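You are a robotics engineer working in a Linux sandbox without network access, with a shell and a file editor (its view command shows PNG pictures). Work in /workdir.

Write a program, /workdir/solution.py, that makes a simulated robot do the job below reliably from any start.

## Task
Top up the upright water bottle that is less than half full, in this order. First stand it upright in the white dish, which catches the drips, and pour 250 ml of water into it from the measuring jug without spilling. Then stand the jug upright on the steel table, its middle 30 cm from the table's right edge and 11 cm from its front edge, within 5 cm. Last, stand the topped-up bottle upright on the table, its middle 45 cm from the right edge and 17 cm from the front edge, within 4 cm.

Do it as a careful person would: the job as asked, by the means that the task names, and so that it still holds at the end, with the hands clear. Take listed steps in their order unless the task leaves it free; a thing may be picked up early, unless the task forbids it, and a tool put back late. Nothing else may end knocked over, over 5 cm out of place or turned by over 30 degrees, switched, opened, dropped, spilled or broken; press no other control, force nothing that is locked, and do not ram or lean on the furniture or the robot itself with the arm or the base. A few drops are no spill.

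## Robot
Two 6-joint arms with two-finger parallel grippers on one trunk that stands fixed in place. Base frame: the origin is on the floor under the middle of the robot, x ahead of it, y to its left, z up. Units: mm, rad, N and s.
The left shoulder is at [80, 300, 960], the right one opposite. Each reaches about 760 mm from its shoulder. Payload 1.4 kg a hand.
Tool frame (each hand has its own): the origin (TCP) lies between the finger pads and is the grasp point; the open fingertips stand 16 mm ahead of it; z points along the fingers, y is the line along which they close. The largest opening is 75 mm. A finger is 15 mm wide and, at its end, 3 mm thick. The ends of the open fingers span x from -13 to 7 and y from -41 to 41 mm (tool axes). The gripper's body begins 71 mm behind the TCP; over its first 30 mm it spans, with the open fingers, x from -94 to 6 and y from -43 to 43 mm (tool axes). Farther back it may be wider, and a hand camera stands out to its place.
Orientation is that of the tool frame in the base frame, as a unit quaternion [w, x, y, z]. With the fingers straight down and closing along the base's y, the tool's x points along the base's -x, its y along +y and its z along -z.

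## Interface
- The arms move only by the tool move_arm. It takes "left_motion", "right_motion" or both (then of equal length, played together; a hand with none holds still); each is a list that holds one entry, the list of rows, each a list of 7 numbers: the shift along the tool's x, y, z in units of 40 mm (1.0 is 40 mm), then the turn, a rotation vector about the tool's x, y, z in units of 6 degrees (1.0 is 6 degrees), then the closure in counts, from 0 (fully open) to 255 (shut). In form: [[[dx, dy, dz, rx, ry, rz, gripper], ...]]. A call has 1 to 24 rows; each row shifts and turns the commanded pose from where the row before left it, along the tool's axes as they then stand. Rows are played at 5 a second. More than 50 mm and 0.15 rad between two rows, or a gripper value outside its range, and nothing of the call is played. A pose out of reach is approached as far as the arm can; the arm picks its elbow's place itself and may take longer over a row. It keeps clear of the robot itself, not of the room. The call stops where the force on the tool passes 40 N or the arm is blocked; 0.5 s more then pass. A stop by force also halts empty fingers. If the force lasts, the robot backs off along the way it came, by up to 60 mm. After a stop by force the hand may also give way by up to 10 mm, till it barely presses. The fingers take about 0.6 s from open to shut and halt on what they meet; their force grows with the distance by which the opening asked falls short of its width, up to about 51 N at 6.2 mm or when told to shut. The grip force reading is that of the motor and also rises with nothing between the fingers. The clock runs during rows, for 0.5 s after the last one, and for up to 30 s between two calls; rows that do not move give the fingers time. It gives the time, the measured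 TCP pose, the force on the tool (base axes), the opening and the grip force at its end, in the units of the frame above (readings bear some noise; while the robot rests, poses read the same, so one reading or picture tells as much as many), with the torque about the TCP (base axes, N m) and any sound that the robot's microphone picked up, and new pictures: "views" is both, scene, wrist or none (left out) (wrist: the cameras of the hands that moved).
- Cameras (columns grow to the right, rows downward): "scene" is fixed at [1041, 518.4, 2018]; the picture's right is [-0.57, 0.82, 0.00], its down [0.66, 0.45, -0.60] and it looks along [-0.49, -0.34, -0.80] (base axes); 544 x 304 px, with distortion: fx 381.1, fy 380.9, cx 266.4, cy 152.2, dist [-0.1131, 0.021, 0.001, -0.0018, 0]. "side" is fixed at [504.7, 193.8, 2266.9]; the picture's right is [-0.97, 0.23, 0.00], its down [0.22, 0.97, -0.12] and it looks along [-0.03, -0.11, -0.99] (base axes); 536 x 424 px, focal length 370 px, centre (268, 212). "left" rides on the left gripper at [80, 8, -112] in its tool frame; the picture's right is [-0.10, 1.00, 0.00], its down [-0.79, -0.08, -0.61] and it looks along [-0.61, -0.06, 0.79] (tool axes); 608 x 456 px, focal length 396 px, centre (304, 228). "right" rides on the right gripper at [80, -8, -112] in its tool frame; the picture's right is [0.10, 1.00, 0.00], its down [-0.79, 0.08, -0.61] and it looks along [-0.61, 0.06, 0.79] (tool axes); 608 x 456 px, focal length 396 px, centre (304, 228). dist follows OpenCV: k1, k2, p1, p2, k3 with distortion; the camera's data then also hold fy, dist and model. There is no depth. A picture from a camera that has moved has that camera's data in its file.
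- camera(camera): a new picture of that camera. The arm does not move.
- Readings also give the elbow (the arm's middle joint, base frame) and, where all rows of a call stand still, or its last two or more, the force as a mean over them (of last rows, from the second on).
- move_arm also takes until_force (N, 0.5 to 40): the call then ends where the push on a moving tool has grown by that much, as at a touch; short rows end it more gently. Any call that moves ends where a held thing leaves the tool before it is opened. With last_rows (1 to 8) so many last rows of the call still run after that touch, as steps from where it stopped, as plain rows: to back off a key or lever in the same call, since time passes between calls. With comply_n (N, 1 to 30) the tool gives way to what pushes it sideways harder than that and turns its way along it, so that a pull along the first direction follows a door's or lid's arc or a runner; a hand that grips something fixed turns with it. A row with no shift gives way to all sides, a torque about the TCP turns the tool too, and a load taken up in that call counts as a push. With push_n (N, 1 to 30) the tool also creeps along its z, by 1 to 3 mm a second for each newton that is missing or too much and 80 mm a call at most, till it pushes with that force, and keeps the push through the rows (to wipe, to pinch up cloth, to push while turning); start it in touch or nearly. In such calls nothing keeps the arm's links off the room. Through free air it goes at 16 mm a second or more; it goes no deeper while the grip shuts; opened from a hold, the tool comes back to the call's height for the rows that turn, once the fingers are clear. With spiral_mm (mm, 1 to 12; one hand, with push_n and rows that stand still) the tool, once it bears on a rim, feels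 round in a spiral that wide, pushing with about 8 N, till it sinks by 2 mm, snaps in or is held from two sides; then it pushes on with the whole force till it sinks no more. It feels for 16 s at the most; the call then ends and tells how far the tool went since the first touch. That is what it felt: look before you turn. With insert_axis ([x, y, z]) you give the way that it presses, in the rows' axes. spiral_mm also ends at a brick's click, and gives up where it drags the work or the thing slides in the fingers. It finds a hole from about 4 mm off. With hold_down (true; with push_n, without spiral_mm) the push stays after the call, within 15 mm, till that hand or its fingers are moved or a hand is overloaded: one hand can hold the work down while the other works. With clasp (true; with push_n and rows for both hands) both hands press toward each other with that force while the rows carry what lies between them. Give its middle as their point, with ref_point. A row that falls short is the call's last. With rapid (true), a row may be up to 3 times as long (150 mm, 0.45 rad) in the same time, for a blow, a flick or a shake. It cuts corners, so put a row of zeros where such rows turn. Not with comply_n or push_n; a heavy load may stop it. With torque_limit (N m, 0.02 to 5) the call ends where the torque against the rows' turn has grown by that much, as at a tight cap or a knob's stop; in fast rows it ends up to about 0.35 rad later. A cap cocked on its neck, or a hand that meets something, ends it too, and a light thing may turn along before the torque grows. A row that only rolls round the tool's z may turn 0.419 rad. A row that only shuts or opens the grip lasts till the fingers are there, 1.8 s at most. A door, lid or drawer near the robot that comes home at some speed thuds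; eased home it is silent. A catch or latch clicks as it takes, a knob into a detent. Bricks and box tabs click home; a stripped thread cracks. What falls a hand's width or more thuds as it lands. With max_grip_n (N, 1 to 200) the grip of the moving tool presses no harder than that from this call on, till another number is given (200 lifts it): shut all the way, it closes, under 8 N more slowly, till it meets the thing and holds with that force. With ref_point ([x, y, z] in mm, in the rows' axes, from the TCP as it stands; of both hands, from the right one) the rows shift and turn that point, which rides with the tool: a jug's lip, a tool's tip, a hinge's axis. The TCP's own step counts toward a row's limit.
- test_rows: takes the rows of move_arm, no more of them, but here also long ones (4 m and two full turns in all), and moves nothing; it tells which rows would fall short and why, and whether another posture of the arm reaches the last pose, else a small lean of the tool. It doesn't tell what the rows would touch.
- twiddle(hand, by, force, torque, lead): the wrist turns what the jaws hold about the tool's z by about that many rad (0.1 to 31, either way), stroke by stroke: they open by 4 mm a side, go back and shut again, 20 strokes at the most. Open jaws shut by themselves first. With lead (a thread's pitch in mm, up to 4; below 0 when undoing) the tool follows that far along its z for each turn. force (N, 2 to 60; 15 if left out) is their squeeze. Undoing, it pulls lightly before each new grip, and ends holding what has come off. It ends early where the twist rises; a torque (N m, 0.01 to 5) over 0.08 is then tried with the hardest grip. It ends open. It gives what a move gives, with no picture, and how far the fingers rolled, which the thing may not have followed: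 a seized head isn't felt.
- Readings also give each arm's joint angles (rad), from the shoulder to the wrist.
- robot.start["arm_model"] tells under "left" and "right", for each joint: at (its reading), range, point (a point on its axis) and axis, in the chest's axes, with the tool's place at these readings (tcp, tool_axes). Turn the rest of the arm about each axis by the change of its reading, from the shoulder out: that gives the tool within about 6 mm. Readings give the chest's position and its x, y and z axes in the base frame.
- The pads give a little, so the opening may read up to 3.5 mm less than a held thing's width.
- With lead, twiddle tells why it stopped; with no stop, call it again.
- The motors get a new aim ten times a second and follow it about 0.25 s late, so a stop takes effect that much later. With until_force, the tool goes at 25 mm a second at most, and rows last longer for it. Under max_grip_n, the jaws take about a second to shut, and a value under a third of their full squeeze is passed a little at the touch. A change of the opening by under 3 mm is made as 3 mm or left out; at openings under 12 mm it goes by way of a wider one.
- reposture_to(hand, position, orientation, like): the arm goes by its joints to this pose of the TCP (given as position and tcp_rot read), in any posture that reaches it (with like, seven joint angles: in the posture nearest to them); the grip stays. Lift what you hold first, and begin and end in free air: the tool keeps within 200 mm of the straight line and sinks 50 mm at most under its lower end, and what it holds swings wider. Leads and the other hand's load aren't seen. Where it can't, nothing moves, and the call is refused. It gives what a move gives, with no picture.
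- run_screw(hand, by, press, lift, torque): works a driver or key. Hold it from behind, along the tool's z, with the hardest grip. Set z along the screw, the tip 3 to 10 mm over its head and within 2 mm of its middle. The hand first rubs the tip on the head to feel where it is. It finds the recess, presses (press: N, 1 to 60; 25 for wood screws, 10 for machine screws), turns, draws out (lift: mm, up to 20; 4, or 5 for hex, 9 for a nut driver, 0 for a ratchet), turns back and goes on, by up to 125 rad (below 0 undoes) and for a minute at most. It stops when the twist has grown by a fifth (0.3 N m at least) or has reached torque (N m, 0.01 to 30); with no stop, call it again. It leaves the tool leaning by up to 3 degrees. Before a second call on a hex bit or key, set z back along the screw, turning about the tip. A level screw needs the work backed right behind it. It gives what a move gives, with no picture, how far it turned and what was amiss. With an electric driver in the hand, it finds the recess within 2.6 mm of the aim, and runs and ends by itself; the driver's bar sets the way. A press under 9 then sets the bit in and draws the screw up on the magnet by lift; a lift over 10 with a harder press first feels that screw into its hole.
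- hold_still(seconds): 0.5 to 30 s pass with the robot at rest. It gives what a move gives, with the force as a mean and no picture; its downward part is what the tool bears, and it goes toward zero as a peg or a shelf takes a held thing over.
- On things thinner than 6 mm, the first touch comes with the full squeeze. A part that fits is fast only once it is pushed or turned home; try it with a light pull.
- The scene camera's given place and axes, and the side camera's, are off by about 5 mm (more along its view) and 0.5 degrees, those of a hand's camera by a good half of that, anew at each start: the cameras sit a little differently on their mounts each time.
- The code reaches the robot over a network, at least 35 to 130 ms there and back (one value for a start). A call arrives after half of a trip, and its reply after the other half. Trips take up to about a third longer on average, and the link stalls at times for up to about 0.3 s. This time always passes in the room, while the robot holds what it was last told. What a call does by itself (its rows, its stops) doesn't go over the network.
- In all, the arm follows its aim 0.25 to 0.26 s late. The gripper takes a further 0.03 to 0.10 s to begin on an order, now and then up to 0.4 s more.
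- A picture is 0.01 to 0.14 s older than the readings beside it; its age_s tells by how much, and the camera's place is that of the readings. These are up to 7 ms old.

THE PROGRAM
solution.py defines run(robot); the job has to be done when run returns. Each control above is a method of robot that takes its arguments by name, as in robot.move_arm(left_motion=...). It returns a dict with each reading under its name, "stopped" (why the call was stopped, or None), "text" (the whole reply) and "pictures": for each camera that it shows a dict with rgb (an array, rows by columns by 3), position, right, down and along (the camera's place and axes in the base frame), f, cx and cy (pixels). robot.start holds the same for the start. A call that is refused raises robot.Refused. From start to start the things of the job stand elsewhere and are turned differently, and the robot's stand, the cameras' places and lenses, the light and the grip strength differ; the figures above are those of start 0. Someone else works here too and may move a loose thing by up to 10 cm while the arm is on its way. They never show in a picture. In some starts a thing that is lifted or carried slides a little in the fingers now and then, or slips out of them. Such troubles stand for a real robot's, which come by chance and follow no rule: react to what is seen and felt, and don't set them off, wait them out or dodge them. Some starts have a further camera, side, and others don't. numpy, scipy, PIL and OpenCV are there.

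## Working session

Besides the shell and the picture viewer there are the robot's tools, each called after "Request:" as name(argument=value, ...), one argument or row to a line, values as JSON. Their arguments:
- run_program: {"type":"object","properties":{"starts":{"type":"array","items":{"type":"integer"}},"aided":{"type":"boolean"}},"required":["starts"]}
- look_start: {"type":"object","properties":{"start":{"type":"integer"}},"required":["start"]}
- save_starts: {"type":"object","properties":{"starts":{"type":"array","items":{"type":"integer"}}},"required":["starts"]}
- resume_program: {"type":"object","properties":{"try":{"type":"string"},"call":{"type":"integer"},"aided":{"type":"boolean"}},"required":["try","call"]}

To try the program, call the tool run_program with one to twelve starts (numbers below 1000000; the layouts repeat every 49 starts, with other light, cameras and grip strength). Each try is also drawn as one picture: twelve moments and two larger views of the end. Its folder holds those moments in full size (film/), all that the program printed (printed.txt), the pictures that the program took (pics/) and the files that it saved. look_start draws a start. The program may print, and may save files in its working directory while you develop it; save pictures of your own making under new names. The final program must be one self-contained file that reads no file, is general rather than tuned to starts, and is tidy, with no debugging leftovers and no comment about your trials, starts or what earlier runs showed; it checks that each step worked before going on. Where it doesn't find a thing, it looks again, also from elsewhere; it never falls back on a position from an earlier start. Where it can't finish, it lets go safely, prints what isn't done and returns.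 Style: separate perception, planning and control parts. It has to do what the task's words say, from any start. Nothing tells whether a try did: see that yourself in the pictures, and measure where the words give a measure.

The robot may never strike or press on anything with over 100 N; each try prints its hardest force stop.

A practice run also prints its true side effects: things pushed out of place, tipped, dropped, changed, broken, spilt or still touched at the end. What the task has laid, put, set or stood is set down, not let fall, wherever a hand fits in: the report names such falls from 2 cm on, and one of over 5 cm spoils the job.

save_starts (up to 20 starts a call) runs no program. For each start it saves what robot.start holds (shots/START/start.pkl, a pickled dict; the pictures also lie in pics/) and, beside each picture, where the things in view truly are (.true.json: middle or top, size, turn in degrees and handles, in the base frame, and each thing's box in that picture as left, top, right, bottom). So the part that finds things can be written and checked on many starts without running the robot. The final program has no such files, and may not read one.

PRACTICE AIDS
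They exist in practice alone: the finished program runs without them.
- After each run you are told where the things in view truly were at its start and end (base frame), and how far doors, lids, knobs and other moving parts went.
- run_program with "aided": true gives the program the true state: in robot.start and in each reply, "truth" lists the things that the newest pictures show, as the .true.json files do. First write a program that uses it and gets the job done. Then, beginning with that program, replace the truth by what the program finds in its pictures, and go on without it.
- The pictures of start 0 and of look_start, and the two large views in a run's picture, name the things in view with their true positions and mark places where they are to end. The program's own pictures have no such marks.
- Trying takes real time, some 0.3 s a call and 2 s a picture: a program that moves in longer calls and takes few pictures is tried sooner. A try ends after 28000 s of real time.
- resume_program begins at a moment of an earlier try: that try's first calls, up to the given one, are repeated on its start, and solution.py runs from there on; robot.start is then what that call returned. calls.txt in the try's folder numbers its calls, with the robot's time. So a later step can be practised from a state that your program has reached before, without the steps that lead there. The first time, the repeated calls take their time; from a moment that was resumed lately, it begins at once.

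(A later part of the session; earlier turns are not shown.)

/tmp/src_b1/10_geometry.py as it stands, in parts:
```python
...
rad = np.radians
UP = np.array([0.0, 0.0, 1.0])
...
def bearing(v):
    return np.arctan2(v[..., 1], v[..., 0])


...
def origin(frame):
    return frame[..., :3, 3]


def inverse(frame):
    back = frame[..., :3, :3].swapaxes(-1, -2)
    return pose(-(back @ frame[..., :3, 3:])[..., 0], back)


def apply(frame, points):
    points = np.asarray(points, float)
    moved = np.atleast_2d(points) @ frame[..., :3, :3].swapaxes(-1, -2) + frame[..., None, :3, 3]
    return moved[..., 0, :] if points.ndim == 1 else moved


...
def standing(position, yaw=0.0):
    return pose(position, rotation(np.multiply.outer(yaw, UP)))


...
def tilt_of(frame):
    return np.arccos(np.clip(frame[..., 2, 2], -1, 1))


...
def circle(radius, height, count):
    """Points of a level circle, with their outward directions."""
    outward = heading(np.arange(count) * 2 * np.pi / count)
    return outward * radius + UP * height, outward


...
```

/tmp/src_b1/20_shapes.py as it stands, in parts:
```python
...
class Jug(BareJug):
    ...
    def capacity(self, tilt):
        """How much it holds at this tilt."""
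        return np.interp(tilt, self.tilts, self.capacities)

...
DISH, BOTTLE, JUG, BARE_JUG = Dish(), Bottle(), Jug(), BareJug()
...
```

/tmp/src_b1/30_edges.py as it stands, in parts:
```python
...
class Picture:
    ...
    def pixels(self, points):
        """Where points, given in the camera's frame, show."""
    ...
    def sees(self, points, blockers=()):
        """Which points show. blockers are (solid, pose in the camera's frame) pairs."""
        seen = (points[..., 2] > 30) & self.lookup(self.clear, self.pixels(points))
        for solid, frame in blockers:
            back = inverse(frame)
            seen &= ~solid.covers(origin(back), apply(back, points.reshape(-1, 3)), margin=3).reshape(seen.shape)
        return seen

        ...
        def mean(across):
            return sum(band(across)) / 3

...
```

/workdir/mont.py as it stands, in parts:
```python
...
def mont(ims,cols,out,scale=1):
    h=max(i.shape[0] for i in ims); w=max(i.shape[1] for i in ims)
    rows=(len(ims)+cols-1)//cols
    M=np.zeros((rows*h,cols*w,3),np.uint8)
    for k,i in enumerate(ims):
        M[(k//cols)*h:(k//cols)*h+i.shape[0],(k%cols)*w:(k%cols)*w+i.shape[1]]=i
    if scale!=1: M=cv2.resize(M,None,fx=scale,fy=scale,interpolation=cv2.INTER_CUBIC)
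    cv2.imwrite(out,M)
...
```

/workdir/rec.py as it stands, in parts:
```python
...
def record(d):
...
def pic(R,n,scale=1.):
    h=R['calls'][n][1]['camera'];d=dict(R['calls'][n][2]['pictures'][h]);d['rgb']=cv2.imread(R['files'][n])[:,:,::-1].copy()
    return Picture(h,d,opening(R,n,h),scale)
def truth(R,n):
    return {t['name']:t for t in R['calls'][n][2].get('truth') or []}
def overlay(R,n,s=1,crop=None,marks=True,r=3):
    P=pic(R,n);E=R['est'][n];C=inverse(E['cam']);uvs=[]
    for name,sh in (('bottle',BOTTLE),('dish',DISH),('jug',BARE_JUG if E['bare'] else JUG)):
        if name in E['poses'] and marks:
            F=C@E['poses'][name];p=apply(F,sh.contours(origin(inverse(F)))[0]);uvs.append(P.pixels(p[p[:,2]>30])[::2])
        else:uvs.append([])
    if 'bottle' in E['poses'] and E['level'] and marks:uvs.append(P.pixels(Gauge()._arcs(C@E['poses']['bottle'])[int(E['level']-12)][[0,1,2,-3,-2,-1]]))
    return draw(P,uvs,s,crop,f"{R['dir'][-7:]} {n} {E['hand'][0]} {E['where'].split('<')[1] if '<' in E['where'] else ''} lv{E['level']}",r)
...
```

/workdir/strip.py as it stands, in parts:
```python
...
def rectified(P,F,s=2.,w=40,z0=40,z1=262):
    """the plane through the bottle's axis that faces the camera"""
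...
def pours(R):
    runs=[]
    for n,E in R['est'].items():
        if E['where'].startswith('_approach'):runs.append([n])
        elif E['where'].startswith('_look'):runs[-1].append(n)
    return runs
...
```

View /workdir/v/a.png

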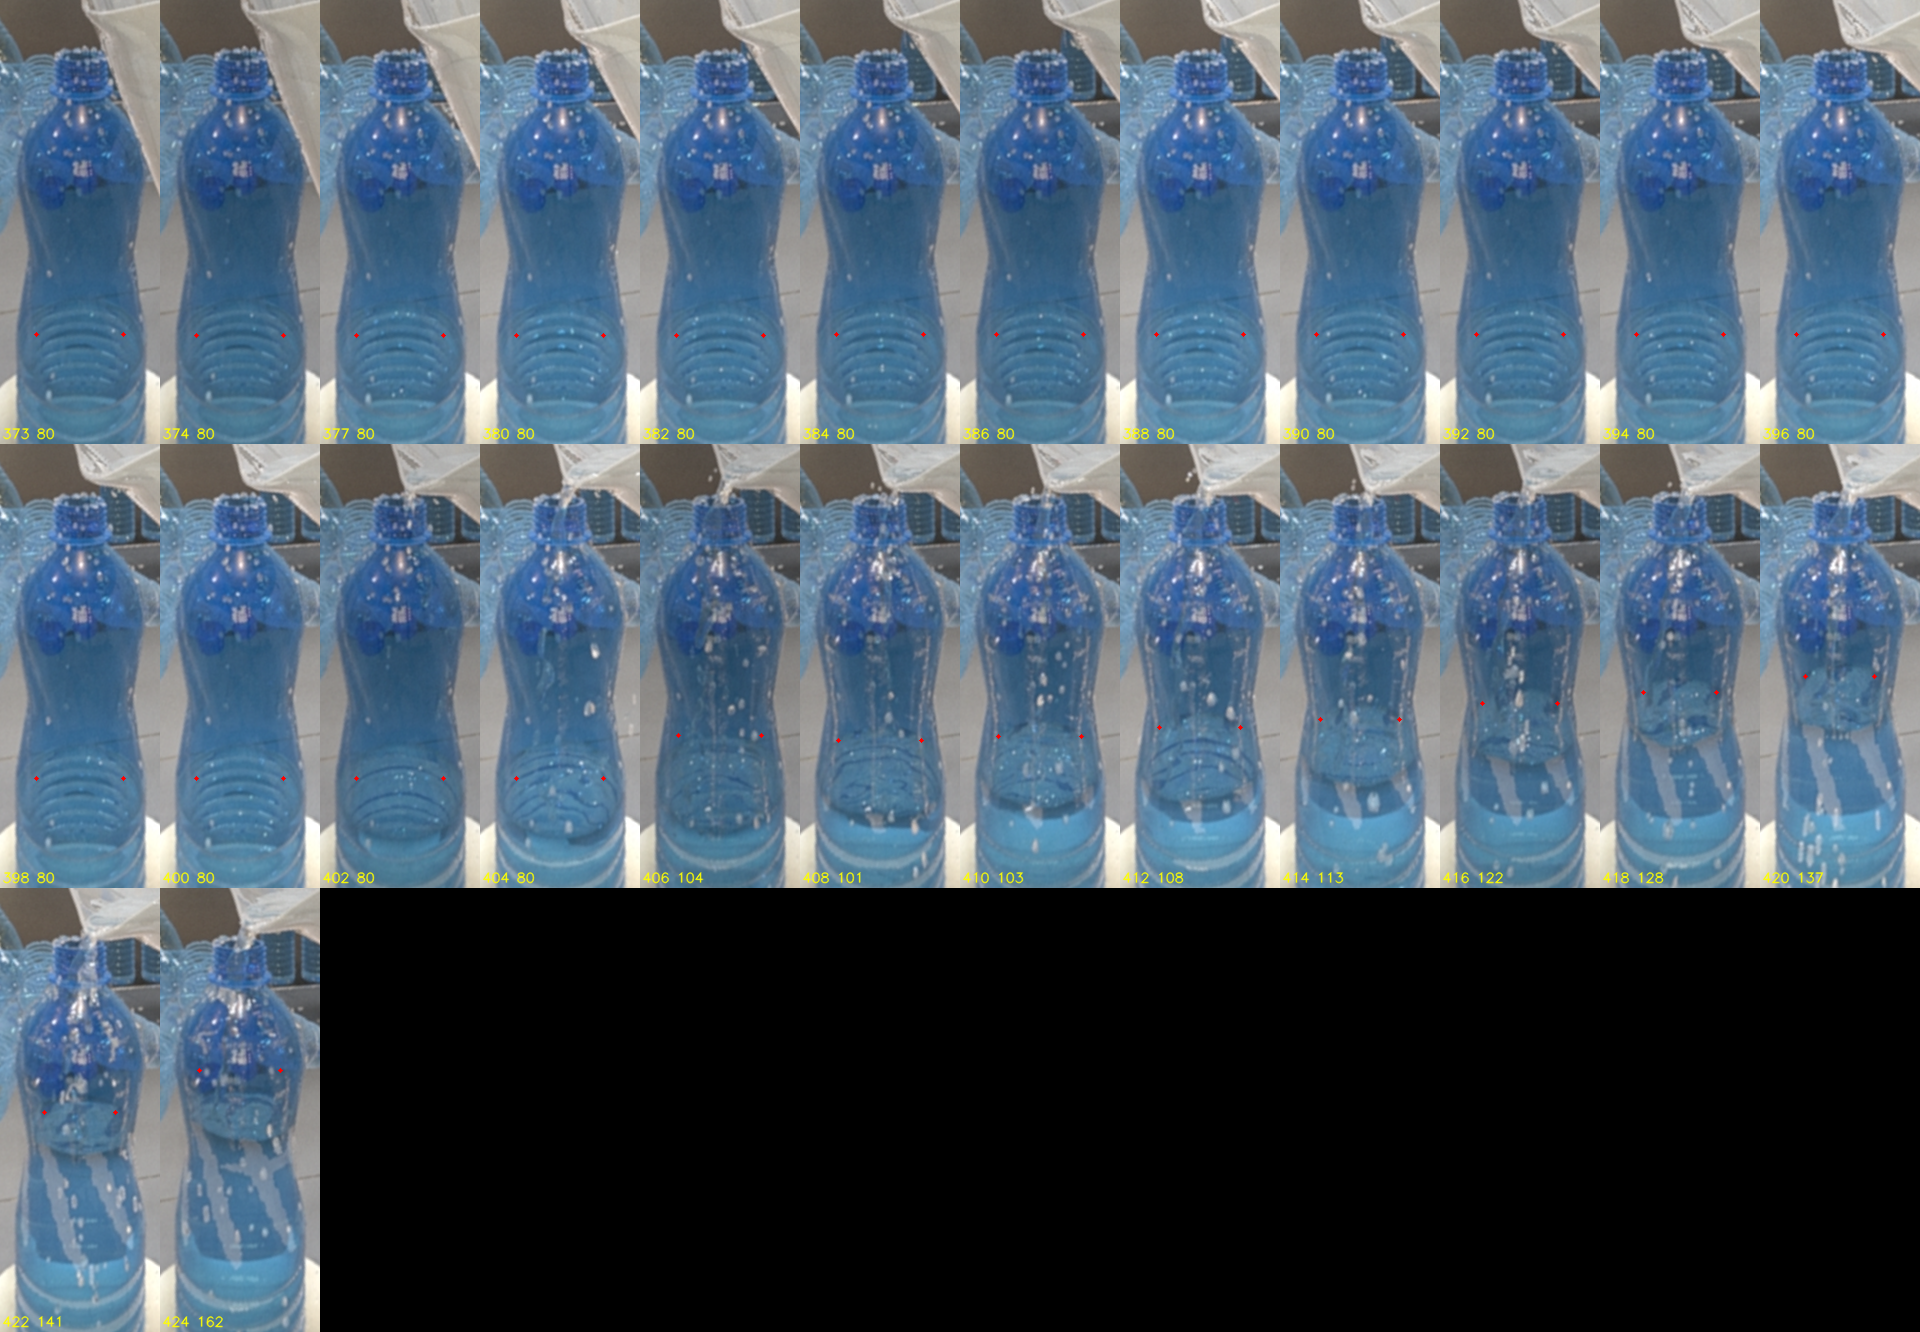

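```bash
cd /workdir; export OMP_NUM_THREADS=1 OPENBLAS_NUM_THREADS=1; python3 strip.py 017_start1 0 35; cp v/a.png v/b.png;  python3 strip.py 017_start28 0 35; grep "POUR tilt" runs/017_start1/log.txt | cut -c1-120 | tail -36; grep "POUR tilt" runs/017_start28/log.txt | cut -c1-120 | tail -36
```

```text
[(116, 172, np.float64(172.0))]
[(100, 170, np.float64(173.0))]
117  156.4   982s    POUR tilt 27.4/27.4 dry 37 water 590 poured 0 lip [-5.   3.2 16.7]
120  158.2  1010s    POUR tilt 31.4/30.7 dry 37 water 590 poured 0 lip [-5.1  1.6 12.9]
123  160.0  1051s    POUR tilt 35.4/34.9 dry 37 water 590 poured 0 lip [-4.3  0.9 18.5]
125  160.9  1077s    POUR tilt 37.4/37.3 dry 37 water 590 poured 0 lip [-2.6  1.7 14. ]
127  161.9  1103s    POUR tilt 39.4/39.2 dry 37 water 590 poured 0 lip [-3.8  2.4 19.3]
129  162.8  1132s    POUR tilt 41.2/41.2 dry 37 water 590 poured 0 lip [-4.   2.8 20.3]
131  163.8  1164s    POUR tilt 42.9/42.9 dry 37 water 590 poured 0 lip [-3.9 -0.3 17.4]
133  164.8  1195s    POUR tilt 44.6/44.8 dry 37 water 590 poured 0 lip [-3.6  1.  13.8]
135  165.7  1225s    POUR tilt 46.2/46.4 dry 37 water 590 poured 0 lip [-4.3  0.5 10.5]
137  166.7  1253s    POUR tilt 47.8/47.7 dry 37 water 590 poured 6 lip [-3.8  0.6  8.7]
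139  167.6  1281s    POUR tilt 49.1/49.0 dry 37 water 590 poured 11 lip [-3.8  0.1 12.7]
141  168.6  1309s    POUR tilt 50.2/50.2 dry 37 water 590 poured 29 lip [-3.5  0.  11.7]
143  169.5  1333s    POUR tilt 51.1/51.1 dry 37 water 590 poured 54 lip [-3.3 -0.2 10.5]
145  170.4  1360s    POUR tilt 51.4/51.6 dry 37 water 590 poured 71 lip [-4.9 -0.5 10.6]
147  171.3  1386s    POUR tilt 51.7/51.6 dry 37 water 590 poured 79 lip [-4.  -0.2 10.1]
149  172.3  1409s    POUR tilt 52.5/52.2 dry 37 water 590 poured 89 lip [-3.6  0.7 10. ]
151  173.2  1433s    POUR tilt 53.4/53.4 dry 37 water 590 poured 107 lip [-2.9  0.9  8.8]
153  174.2  1457s    POUR tilt 54.1/54.3 dry 37 water 590 poured 125 lip [-3.7  0.8  7.1]
155  175.1  1481s    POUR tilt 54.7/55.0 dry 37 water 590 poured 142 lip [-4.2  0.1  7.5]
157  176.1  1503s    POUR tilt 55.2/55.4 dry 37 water 590 poured 153 lip [-4.2 -0.3  8.5]
159  177.0  1525s    POUR tilt 56.0/55.7 dry 37 water 590 poured 164 lip [-4.  -0.1  8.1]
161  178.0  1554s    POUR tilt 56.9/56.7 dry 37 water 590 poured 176 lip [-4.7  0.5  8.6]
163  179.1  1603s    POUR tilt 57.8/58.0 dry 37 water 590 poured 202 lip [-4.6  0.3  9.6]
165  180.1  1648s    POUR tilt 57.9/58.0 dry 37 water 590 poured 215 lip [-3.2  0.4  9.8]
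167  181.0  1687s    POUR tilt 57.9/58.0 dry 37 water 590 poured 225 lip [-3.3  0.3 10. ]
169  182.0  1735s    POUR tilt 57.9/57.9 dry 37 water 590 poured 239 lip [-3.2 -0.3 10.9]
101  132.2   838s    POUR tilt 15.9/15.9 dry 26 water 766 poured 0 lip [-5.8 -6.4 10.4]
104  134.2   868s    POUR tilt 19.9/19.2 dry 26 water 766 poured 0 lip [-6.8 -3.8 10.6]
107  136.1   892s    POUR tilt 23.9/23.5 dry 26 water 766 poured 0 lip [-5.2 -1.7 14. ]
109  137.1   912s    POUR tilt 26.3/26.3 dry 26 water 766 poured 0 lip [-4.  -1.9 13.5]
111  138.1   930s    POUR tilt 28.6/28.4 dry 26 water 766 poured 0 lip [-3.5 -1.  14.6]
113  139.1   946s    POUR tilt 30.8/30.8 dry 26 water 766 poured 0 lip [-2.7  1.  14.2]
115  140.1   969s    POUR tilt 33.0/32.9 dry 26 water 766 poured 0 lip [-2.5  2.1 18.7]
117  141.2  1001s    POUR tilt 35.1/35.1 dry 26 water 766 poured 0 lip [-2.9  3.1 18.3]
119  142.1  1033s    POUR tilt 37.1/37.3 dry 26 water 766 poured 0 lip [-3.1  3.2 21.1]
121  143.2  1063s    POUR tilt 39.0/39.0 dry 26 water 766 poured 0 lip [-4.5  3.7 19.2]
123  144.2  1087s    POUR tilt 40.8/41.2 dry 26 water 766 poured 0 lip [-4.3  2.  14. ]
125  145.2  1116s    POUR tilt 42.6/42.8 dry 26 water 766 poured 0 lip [-3.5  1.1 13. ]
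127  146.2  1148s    POUR tilt 44.3/44.3 dry 26 water 766 poured 0 lip [-3.9  1.8 11. ]
129  147.2  1180s    POUR tilt 46.0/46.1 dry 26 water 766 poured 0 lip [-3.3  0.3 11.5]
131  148.3  1222s    POUR tilt 47.5/47.6 dry 26 water 766 poured 0 lip [-4.3  0.7  9.6]
133  149.3  1254s    POUR tilt 49.0/48.9 dry 26 water 766 poured 9 lip [-3.2 -0.4 12.1]
135  150.3  1285s    POUR tilt 50.2/50.4 dry 26 water 766 poured 26 lip [-4.3  0.3 10. ]
137  151.4  1315s    POUR tilt 51.0/50.9 dry 26 water 766 poured 43 lip [-3.4 -0.4  9.8]
139  152.4  1346s    POUR tilt 51.6/51.8 dry 26 water 766 poured 65 lip [-4.2  0.1  8.5]
141  153.4  1377s    POUR tilt 52.2/52.2 dry 26 water 766 poured 71 lip [-3.7  0.1  8.6]
143  154.4  1402s    POUR tilt 52.9/52.9 dry 26 water 766 poured 87 lip [-4.9  0.1  9.6]
145  155.5  1428s    POUR tilt 53.8/53.9 dry 26 water 766 poured 100 lip [-2.6  0.4  8.8]
147  156.5  1453s    POUR tilt 54.6/54.6 dry 26 water 766 poured 121 lip [-3.7  0.3  8.6]
149  157.5  1478s    POUR tilt 55.2/55.5 dry 26 water 766 poured 138 lip [-3.4  0.1  9.8]
151  158.5  1500s    POUR tilt 55.8/56.1 dry 26 water 766 poured 153 lip [-4.7  0.4  8.9]
153  159.5  1526s    POUR tilt 56.5/56.1 dry 26 water 766 poured 162 lip [-2.6 -0.1 10.9]
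155  160.6  1558s    POUR tilt 57.4/57.6 dry 26 water 766 poured 180 lip [-4.4 -0.1 10. ]
157  161.6  1599s    POUR tilt 58.1/58.0 dry 26 water 766 poured 197 lip [-4.4  0.1  9.4]
159  162.6  1646s    POUR tilt 58.4/58.6 dry 26 water 766 poured 209 lip [-3.7  0.8  8.5]
161  163.7  1697s    POUR tilt 58.5/58.6 dry 26 water 766 poured 220 lip [-3.5  0.2  7.9]
163  164.7  1744s    POUR tilt 58.5/58.6 dry 26 water 766 poured 233 lip [-3.5  0.   8.9]
165  165.8  1786s    POUR tilt 58.5/58.5 dry 26 water 766 poured 242 lip [-3.5 -0.4  9.5]
168  168.1  1832s    POUR tilt 51.5/51.6 dry 56 water 766 poured 245 lip [-3.4 -5.6 10.1]
170  169.1  1848s    POUR tilt 51.5/51.3 dry 56 water 766 poured 242 lip [-1.8 -4.9 10.1]
```

View /workdir/v/b.png

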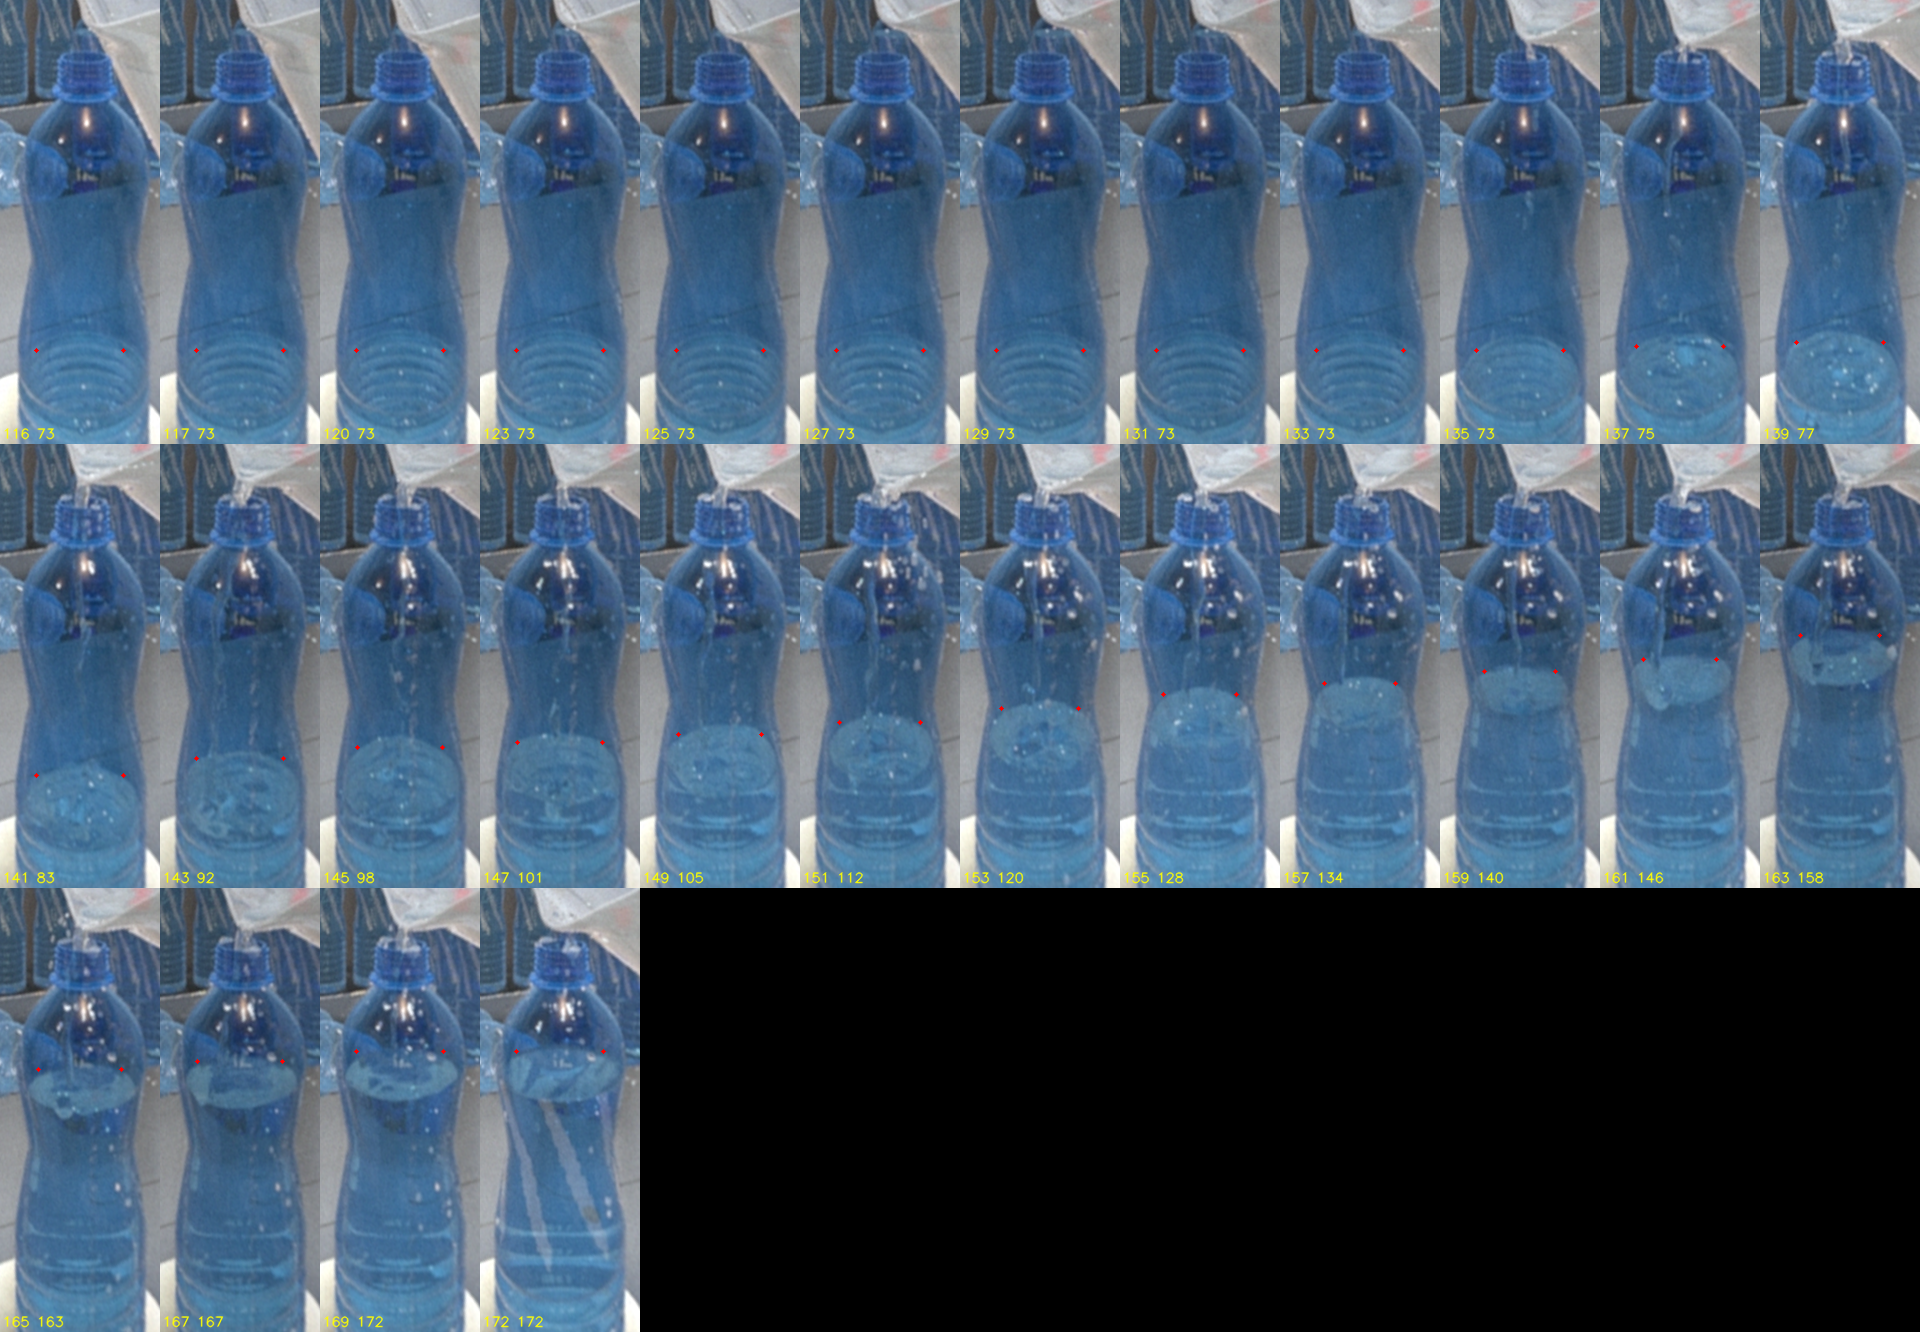

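View /workdir/v/a.png

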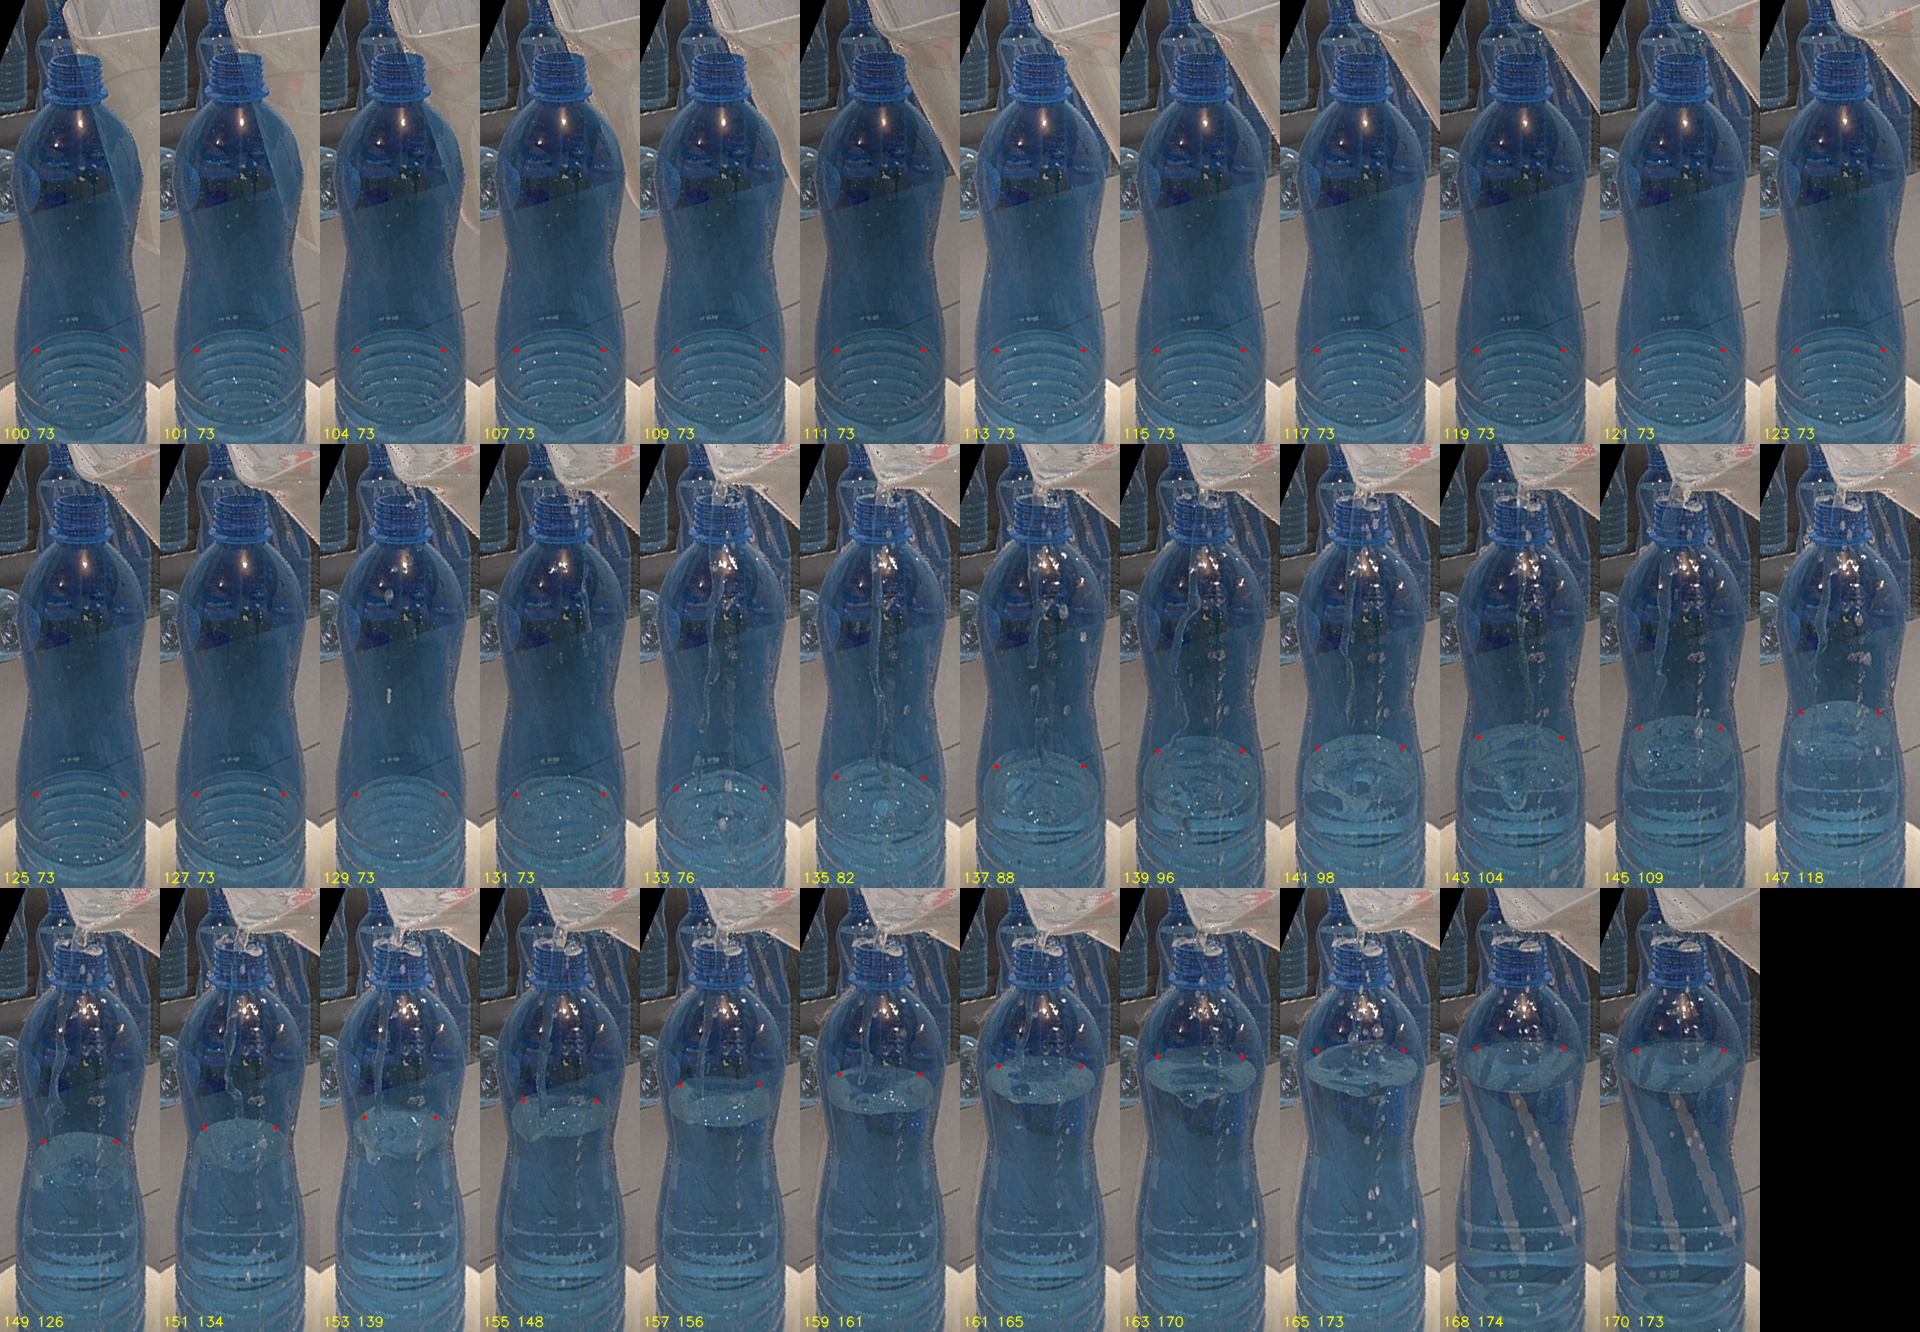

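```bash
cd /workdir; export OMP_NUM_THREADS=1 OPENBLAS_NUM_THREADS=1; cat > t31.py <<'E'
from strip import *
a=sys.argv[1:];R=record(f'runs/{a[0]}');ims=[]
for n,E in R['est'].items():
    if 'jug' in E['poses']:
        F=inverse(E['cam'])@E['poses']['jug'];P=pic(R,n) ;eye=origin(inverse(F))
        if P.sees(apply(F,JUG.skin)).mean()>.8 and tilt_of(E['poses']['jug'])<.03:print(n,E['where'][:30],eye.round(),E['level'])
print([(t,round(JUG.capacity(rad(t)))) for t in (0,20,25,30,35,40,44,46,48,50,52,54,56,58,60,65,70)])
E
python3 t31.py 017_start1
```

```text
6 look<find_things<g<run [242. 403. 427.] None
10 look<find_things<g<run [642.  42. 375.] 72.0
12 look<find_things<g<run [505.  72. 349.] 72.0
40 look<_make_sure<take<take_bott [481.   7. 390.] 73.0
43 look<_make_sure<take<take_bott [481.   6. 390.] 73.0
50 look<check<lift<take_bottle [481.   6. 390.] 73.0
55 look<set_down<leave_in_dish<st [481.   6. 390.] 72.0
57 look<seek<find_things<g [-218.  431.  232.] 72.0
59 look<seek<find_things<g [-72. 325. 325.] 72.0
62 look<_make_sure<take<turn_jug [ 340. -158.  318.] 72.0
65 look<_make_sure<take<turn_jug [ 339. -159.  317.] 72.0
76 look<turn_jug<g<run [ 367. -101.  319.] 72.0
78 look<_make_sure<take<take_jug [ 367. -102.  318.] 72.0
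81 look<_make_sure<take<take_jug [ 366. -105.  317.] 72.0
94 look<check<lift<take_jug [ 362. -111.  281.] 72.0
182 look<seek<find_things<g [372. 104. 272.] 172.0
185 look<_make_sure<take<take_bott [457. -98. 360.] 172.0
188 look<_make_sure<take<take_bott [457. -98. 360.] 172.0
195 look<check<lift<take_bottle [456. -99. 359.] 172.0
197 look<check<draw_dish<g [457. -99. 359.] 172.0
200 look<check<hover<stand_bottle_ [457. -99. 360.] 172.0
206 look<set_down<stand_bottle_on_ [457. -99. 360.] 172.0
210 look<run<<module><_run_code [-197.  184.  202.] 172.0
[(0, 1211), (20, 966), (25, 899), (30, 828), (35, 750), (40, 666), (44, 591), (46, 550), (48, 507), (50, 462), (52, 414), (54, 367), (56, 321), (58, 278), (60, 237), (65, 146), (70, 73)]
```

```bash
cd /workdir; export OMP_NUM_THREADS=1 OPENBLAS_NUM_THREADS=1; cat > t32.py <<'E'
from strip import *
a=sys.argv[1:];R=record(f'runs/{a[0]}');ims=[]
for x in a[1:]:
    n,lv=x.split(':');n=int(n);lv=float(lv);E=R['est'][n]
    F=inverse(E['cam'])@E['poses']['jug'];P=pic(R,n)
    im,to=rectified(P,F,3.,75,-30,180)
    g=cv2.cvtColor(im,cv2.COLOR_BGR2GRAY);lo,hi=np.percentile(g[100:-100,90:-90],(1,99));im=np.uint8(np.clip((im.astype(float)-lo)*220/(hi-lo)+10,0,255))
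    for p in to(circle(47.4+.0675*lv,lv,18)[0]):cv2.circle(im,tuple(np.int32(p)),1,(0,0,255),-1)
    for p in to(circle(58.6,144.8,18)[0]):cv2.circle(im,tuple(np.int32(p)),1,(0,255,0),-1)
    cv2.putText(im,x,(2,20),0,.6,(0,255,255),1);ims.append(im)
mont(ims,4,'v/a.png',1)
E
python3 t32.py 017_start1 57:78 59:78 62:78 78:78 182:48 185:48 210:48
```

```text
(no output)
```

View /workdir/v/a.png

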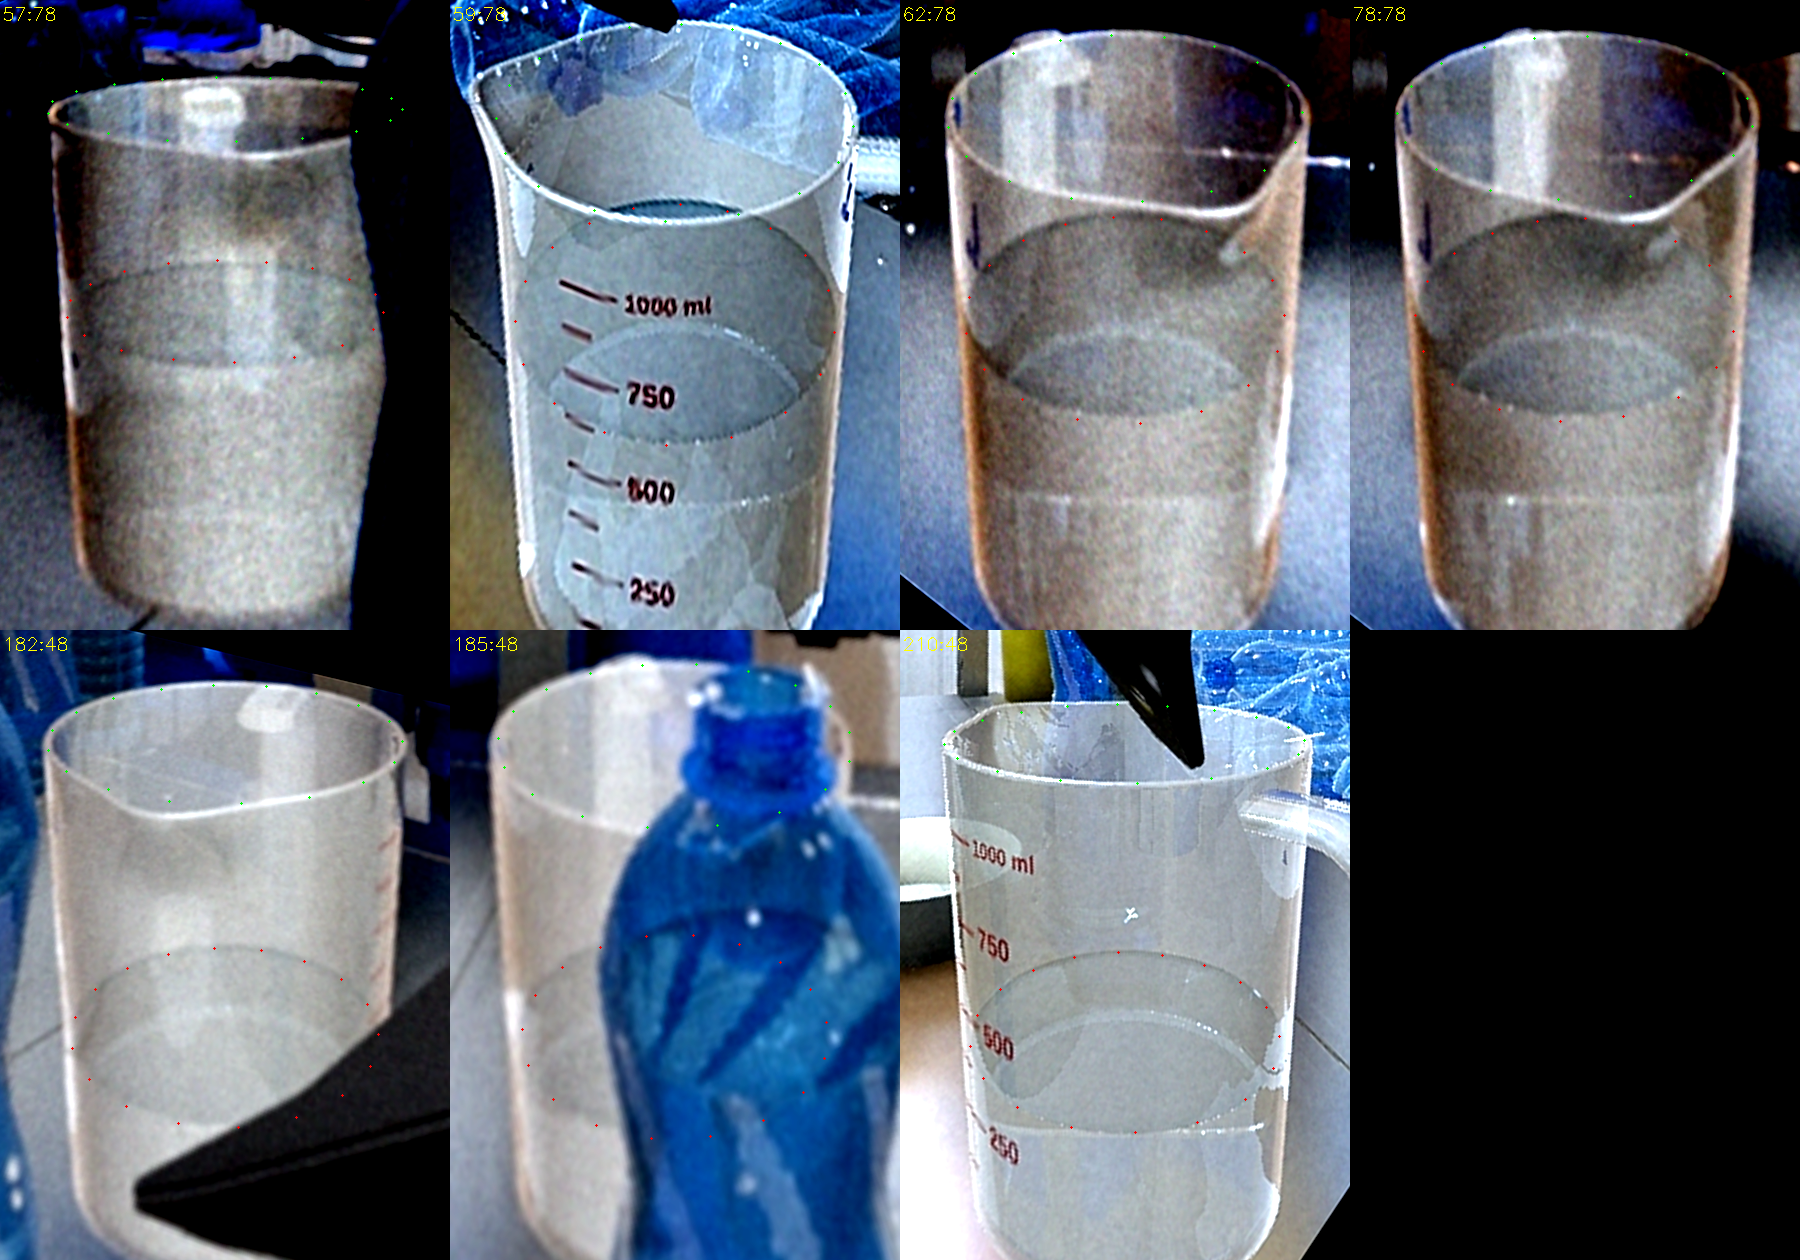

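```bash
cd /workdir; export OMP_NUM_THREADS=1 OPENBLAS_NUM_THREADS=1; cat > t33.py <<'E'
from strip import *
np.set_printoptions(precision=1,suppress=True,linewidth=200)
C0=np.array([-14.7,0,72.3])
for d in sys.argv[1:]:
    R=record(d)
    # handle point in the jug's frame, from the first standing truth
    for n in R['est']:
        j=truth(R,n).get('measuring jug')
        if j:
            y=rad(j['yaw']+180);H0=apply(inverse(standing(np.array(j['centre']),y)),j['handles'][0])+C0;break
    for p in pours(R)[:4]:
        es=[]
        for n in p[-8:]:
            T=truth(R,n);E=R['est'][n];j=T.get('measuring jug');b=T.get('part-filled water bottle')
            if not j or not b:continue
            J=E['poses']['jug'];B=E['poses']['bottle'];az=bearing(np.cross(J[:3,1],UP));Q=standing((0,0,0),-az)[:3,:3]
            eb=apply(B,(0,0,117))-b['centre'];ec=Q@(apply(J,C0)-j['centre']-eb);eh=Q@(apply(J,H0)-j['handles'][0]-eb)
            es.append([*ec,*eh,ec[1]+(ec[1]-eh[1])*85/80,np.degrees(tilt_of(J))-j['tilt'],np.degrees(tilt_of(J)),np.degrees(np.arcsin(J[2,1])),np.degrees(tilt_of(B))])
        if es:e=np.mean(es,0);print(d[-7:],p[-1],'centre',e[:3],'handle',e[3:6],'lip lat %.1f dtilt %.1f tilt %.0f roll %.1f btilt %.1f'%tuple(e[6:]))
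print(H0)
E
python3 t33.py runs/017_start{1,5,6,14,21,23,28,35}
```

```text
_start1 172 centre [-1.5  0.5 -1.1] handle [-1.2  0.6 -1. ] lip lat 0.4 dtilt -0.7 tilt 56 roll -0.2 btilt 0.2
_start5 122 centre [ 0.7 -0.6 -0.4] handle [0.8 0.2 0.9] lip lat -1.4 dtilt 0.3 tilt 37 roll -0.1 btilt 0.2
_start5 213 centre [ 0.7 -0.5 -0.1] handle [0.9 1.2 1. ] lip lat -2.2 dtilt 0.2 tilt 42 roll 0.0 btilt 0.2
_start5 344 centre [-0.6  0.8 -0.2] handle [-0.6  1.8  0.7] lip lat -0.3 dtilt 0.2 tilt 40 roll -0.2 btilt 0.2
_start5 458 centre [-0.9  0.4 -0.6] handle [-0.8  1.3  0.3] lip lat -0.7 dtilt -0.1 tilt 43 roll 0.2 btilt 0.2
_start6 161 centre [ 0.1 -0.4 -1. ] handle [ 0.2  1.3 -0.4] lip lat -2.2 dtilt -0.1 tilt 41 roll -0.3 btilt 0.2
_start6 254 centre [-0.3  0.9 -0.3] handle [-0.2  6.3  0.5] lip lat -5.0 dtilt 0.1 tilt 40 roll -0.0 btilt 0.3
_start6 343 centre [-0.7  0.  -0.3] handle [-0.1  2.   0.2] lip lat -2.0 dtilt 0.3 tilt 39 roll -0.0 btilt 0.3
_start6 437 centre [-0.7  0.3 -0.1] handle [0.1 1.9 0.1] lip lat -1.4 dtilt 0.1 tilt 39 roll -0.1 btilt 0.3
start14 126 centre [-0.2 -0.1 -0.2] handle [0.1 3.2 0.8] lip lat -3.7 dtilt 0.3 tilt 42 roll -0.1 btilt 0.2
start14 221 centre [-0.5  0.2 -1.1] handle [-0.3  0.7  0.1] lip lat -0.4 dtilt 0.1 tilt 41 roll -0.1 btilt 0.2
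start14 312 centre [-1.  -0.  -1.5] handle [-0.8  3.3 -0.7] lip lat -3.5 dtilt 0.2 tilt 42 roll -0.1 btilt 0.2
start14 406 centre [-0.5 -0.8 -0.4] handle [-0.3  1.3  0.5] lip lat -3.1 dtilt 0.3 tilt 42 roll -0.1 btilt 0.2
start21 114 centre [-0.9 -0.2 -1.6] handle [-1.   1.1 -0.9] lip lat -1.7 dtilt -0.2 tilt 38 roll -0.1 btilt 0.1
start21 212 centre [-1.8  0.9 -1.3] handle [-2.   5.9 -0.2] lip lat -4.4 dtilt -0.3 tilt 41 roll -0.1 btilt 0.1
start21 319 centre [-0.9 -0.  -0.6] handle [-0.8  2.2  0.4] lip lat -2.4 dtilt 0.1 tilt 41 roll 0.1 btilt 0.1
start21 511 centre [-2.8 -2.7 -3. ] handle [-3.  -1.7 -2.3] lip lat -3.7 dtilt -0.3 tilt 55 roll -0.1 btilt 0.2
start23 123 centre [-1.3 -2.  -1. ] handle [-1.2 -0.4  0.1] lip lat -3.8 dtilt 0.1 tilt 40 roll -0.1 btilt 0.4
start23 225 centre [ 0.5  0.2 -0.7] handle [0.8 1.2 0.5] lip lat -1.0 dtilt 0.7 tilt 40 roll -0.0 btilt 0.3
start23 320 centre [-1.5 -1.3 -0.7] handle [-1.8 -0.1  0.3] lip lat -2.6 dtilt -0.0 tilt 39 roll -0.4 btilt 0.4
start23 412 centre [-1.5 -1.3 -1.6] handle [-1.7 -0.5 -0.8] lip lat -2.1 dtilt -0.3 tilt 38 roll -0.4 btilt 0.5
start28 170 centre [-2.3 -1.7 -0.7] handle [-1.6 -2.7 -0.5] lip lat -0.7 dtilt -0.3 tilt 57 roll -0.3 btilt 0.1
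start35 119 centre [-0.9  0.5 -1.5] handle [-0.6  4.6 -1.2] lip lat -3.8 dtilt -0.0 tilt 44 roll 0.2 btilt 0.2
start35 216 centre [-0.2 -0.9 -2.5] handle [ 0.3  1.3 -2. ] lip lat -3.1 dtilt -0.0 tilt 43 roll -0.1 btilt 0.3
start35 311 centre [ 0.4  0.6 -0.8] handle [ 1.   6.8 -0.2] lip lat -5.9 dtilt -0.0 tilt 44 roll -0.1 btilt 0.3
start35 424 centre [-1.1 -1.5 -0.2] handle [-0.7  5.1  0.1] lip lat -8.6 dtilt -0.2 tilt 56 roll 0.3 btilt 0.4
[-95.    1.   80.3]
```

```bash
cd /workdir; export OMP_NUM_THREADS=1 OPENBLAS_NUM_THREADS=1; cat > t34.py <<'E'
from strip import *
a=sys.argv[1:];ims=[]
for x in a:
    d,n=x.split(':');n=int(n);R=record(glob.glob(f'runs/{d}')[0]);E=R['est'][n];P=pic(R,n)
    F=inverse(E['cam'])@E['poses']['jug'];uv=P.pixels(apply(F,(0,0,125)));c=np.clip(np.int32(uv)-115,0,(608-230,456-230))
    for m in (False,True):ims.append(overlay(R,n,2,(c[0],c[1],230,230),marks=m,r=4))
mont(ims,4,'v/a.png',1)
E
grep -v "   fit " runs/017_start35/log.txt | awk '$1>=345&&$1<=374' | grep " pic " | cut -c1-220;  python3 t34.py 017_start35:368 017_start35:371 017_start35:396 017_start35:420
```

```text
346  331.9  2927s   pic l look<check<lift<take_jug dish[514.  -5. 890.] err[-10.  -3.  -0.] bottle[516.  -3. 894.] err[-10.  -4.  -0.] jug*[ 587. -162.  908.] err[-10.  -4.   0.] dyaw-5 tilt2/2 lv80.0
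349  339.6  3008s   pic l look<check<_check_bottle<_approach dish[514.  -5. 890.] err[-10.  -3.  -0.] bottle[516.  -4. 894.] err[-10.  -4.   0.] jug*[ 588. -162.  908.] err[-10.  -4.  -1.] dyaw-5 tilt2/2 lv80.0
359  347.7  3077s   pic l look<check<_check_bottle<_approach dish[514.  -5. 890.] err[-10.  -3.  -0.] bottle[516.  -4. 894.] err[-10.  -4.   0.] jug*[ 573. -148. 1031.] err[-10.  -4.  -6.] dyaw-5 tilt21/21 lv80.0
370  358.0  3150s   pic l look<check<_check_bottle<_approach dish[515.  -5. 890.] err[-9. -3. -0.] bottle[516.  -4. 894.] err[-10.  -4.   0.] jug*[ 573. -148. 1032.] err[-9. -4. -7.] dyaw-4 tilt21/21 lv80.0
373  360.7  3177s   pic l _approach<run<pour<g dish[515.  -5. 890.] err[-9. -3. -0.] bottle[516.  -4. 894.] err[-10.  -4.   0.] jug*[ 561. -115. 1040.] err[-8. -5. -6.] dyaw-6 tilt21/21 lv80.0
374  360.7  3182s   pic l _look<look<_stream<g dish[515.  -5. 890.] err[-9. -3. -0.] bottle[516.  -4. 894.] err[-10.  -4.   0.] jug*[ 561. -114. 1040.] err[-7. -5. -5.] dyaw-6 tilt21/21 lv80.0Traceback (most recent call last):
  File "/workdir/t34.py", line 4, in <module>
    d,n=x.split(':');n=int(n);R=record(glob.glob(f'runs/{d}')[0]);E=R['est'][n];P=pic(R,n)
                                                                    ~~~~~~~~^^^
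KeyError: 368
```

```bash
cd /workdir; export OMP_NUM_THREADS=1 OPENBLAS_NUM_THREADS=1; python3 t34.py 017_start35:346 017_start35:359 017_start35:370 017_start35:396 017_start35:408 017_start35:420
```

```text
(no output)
```

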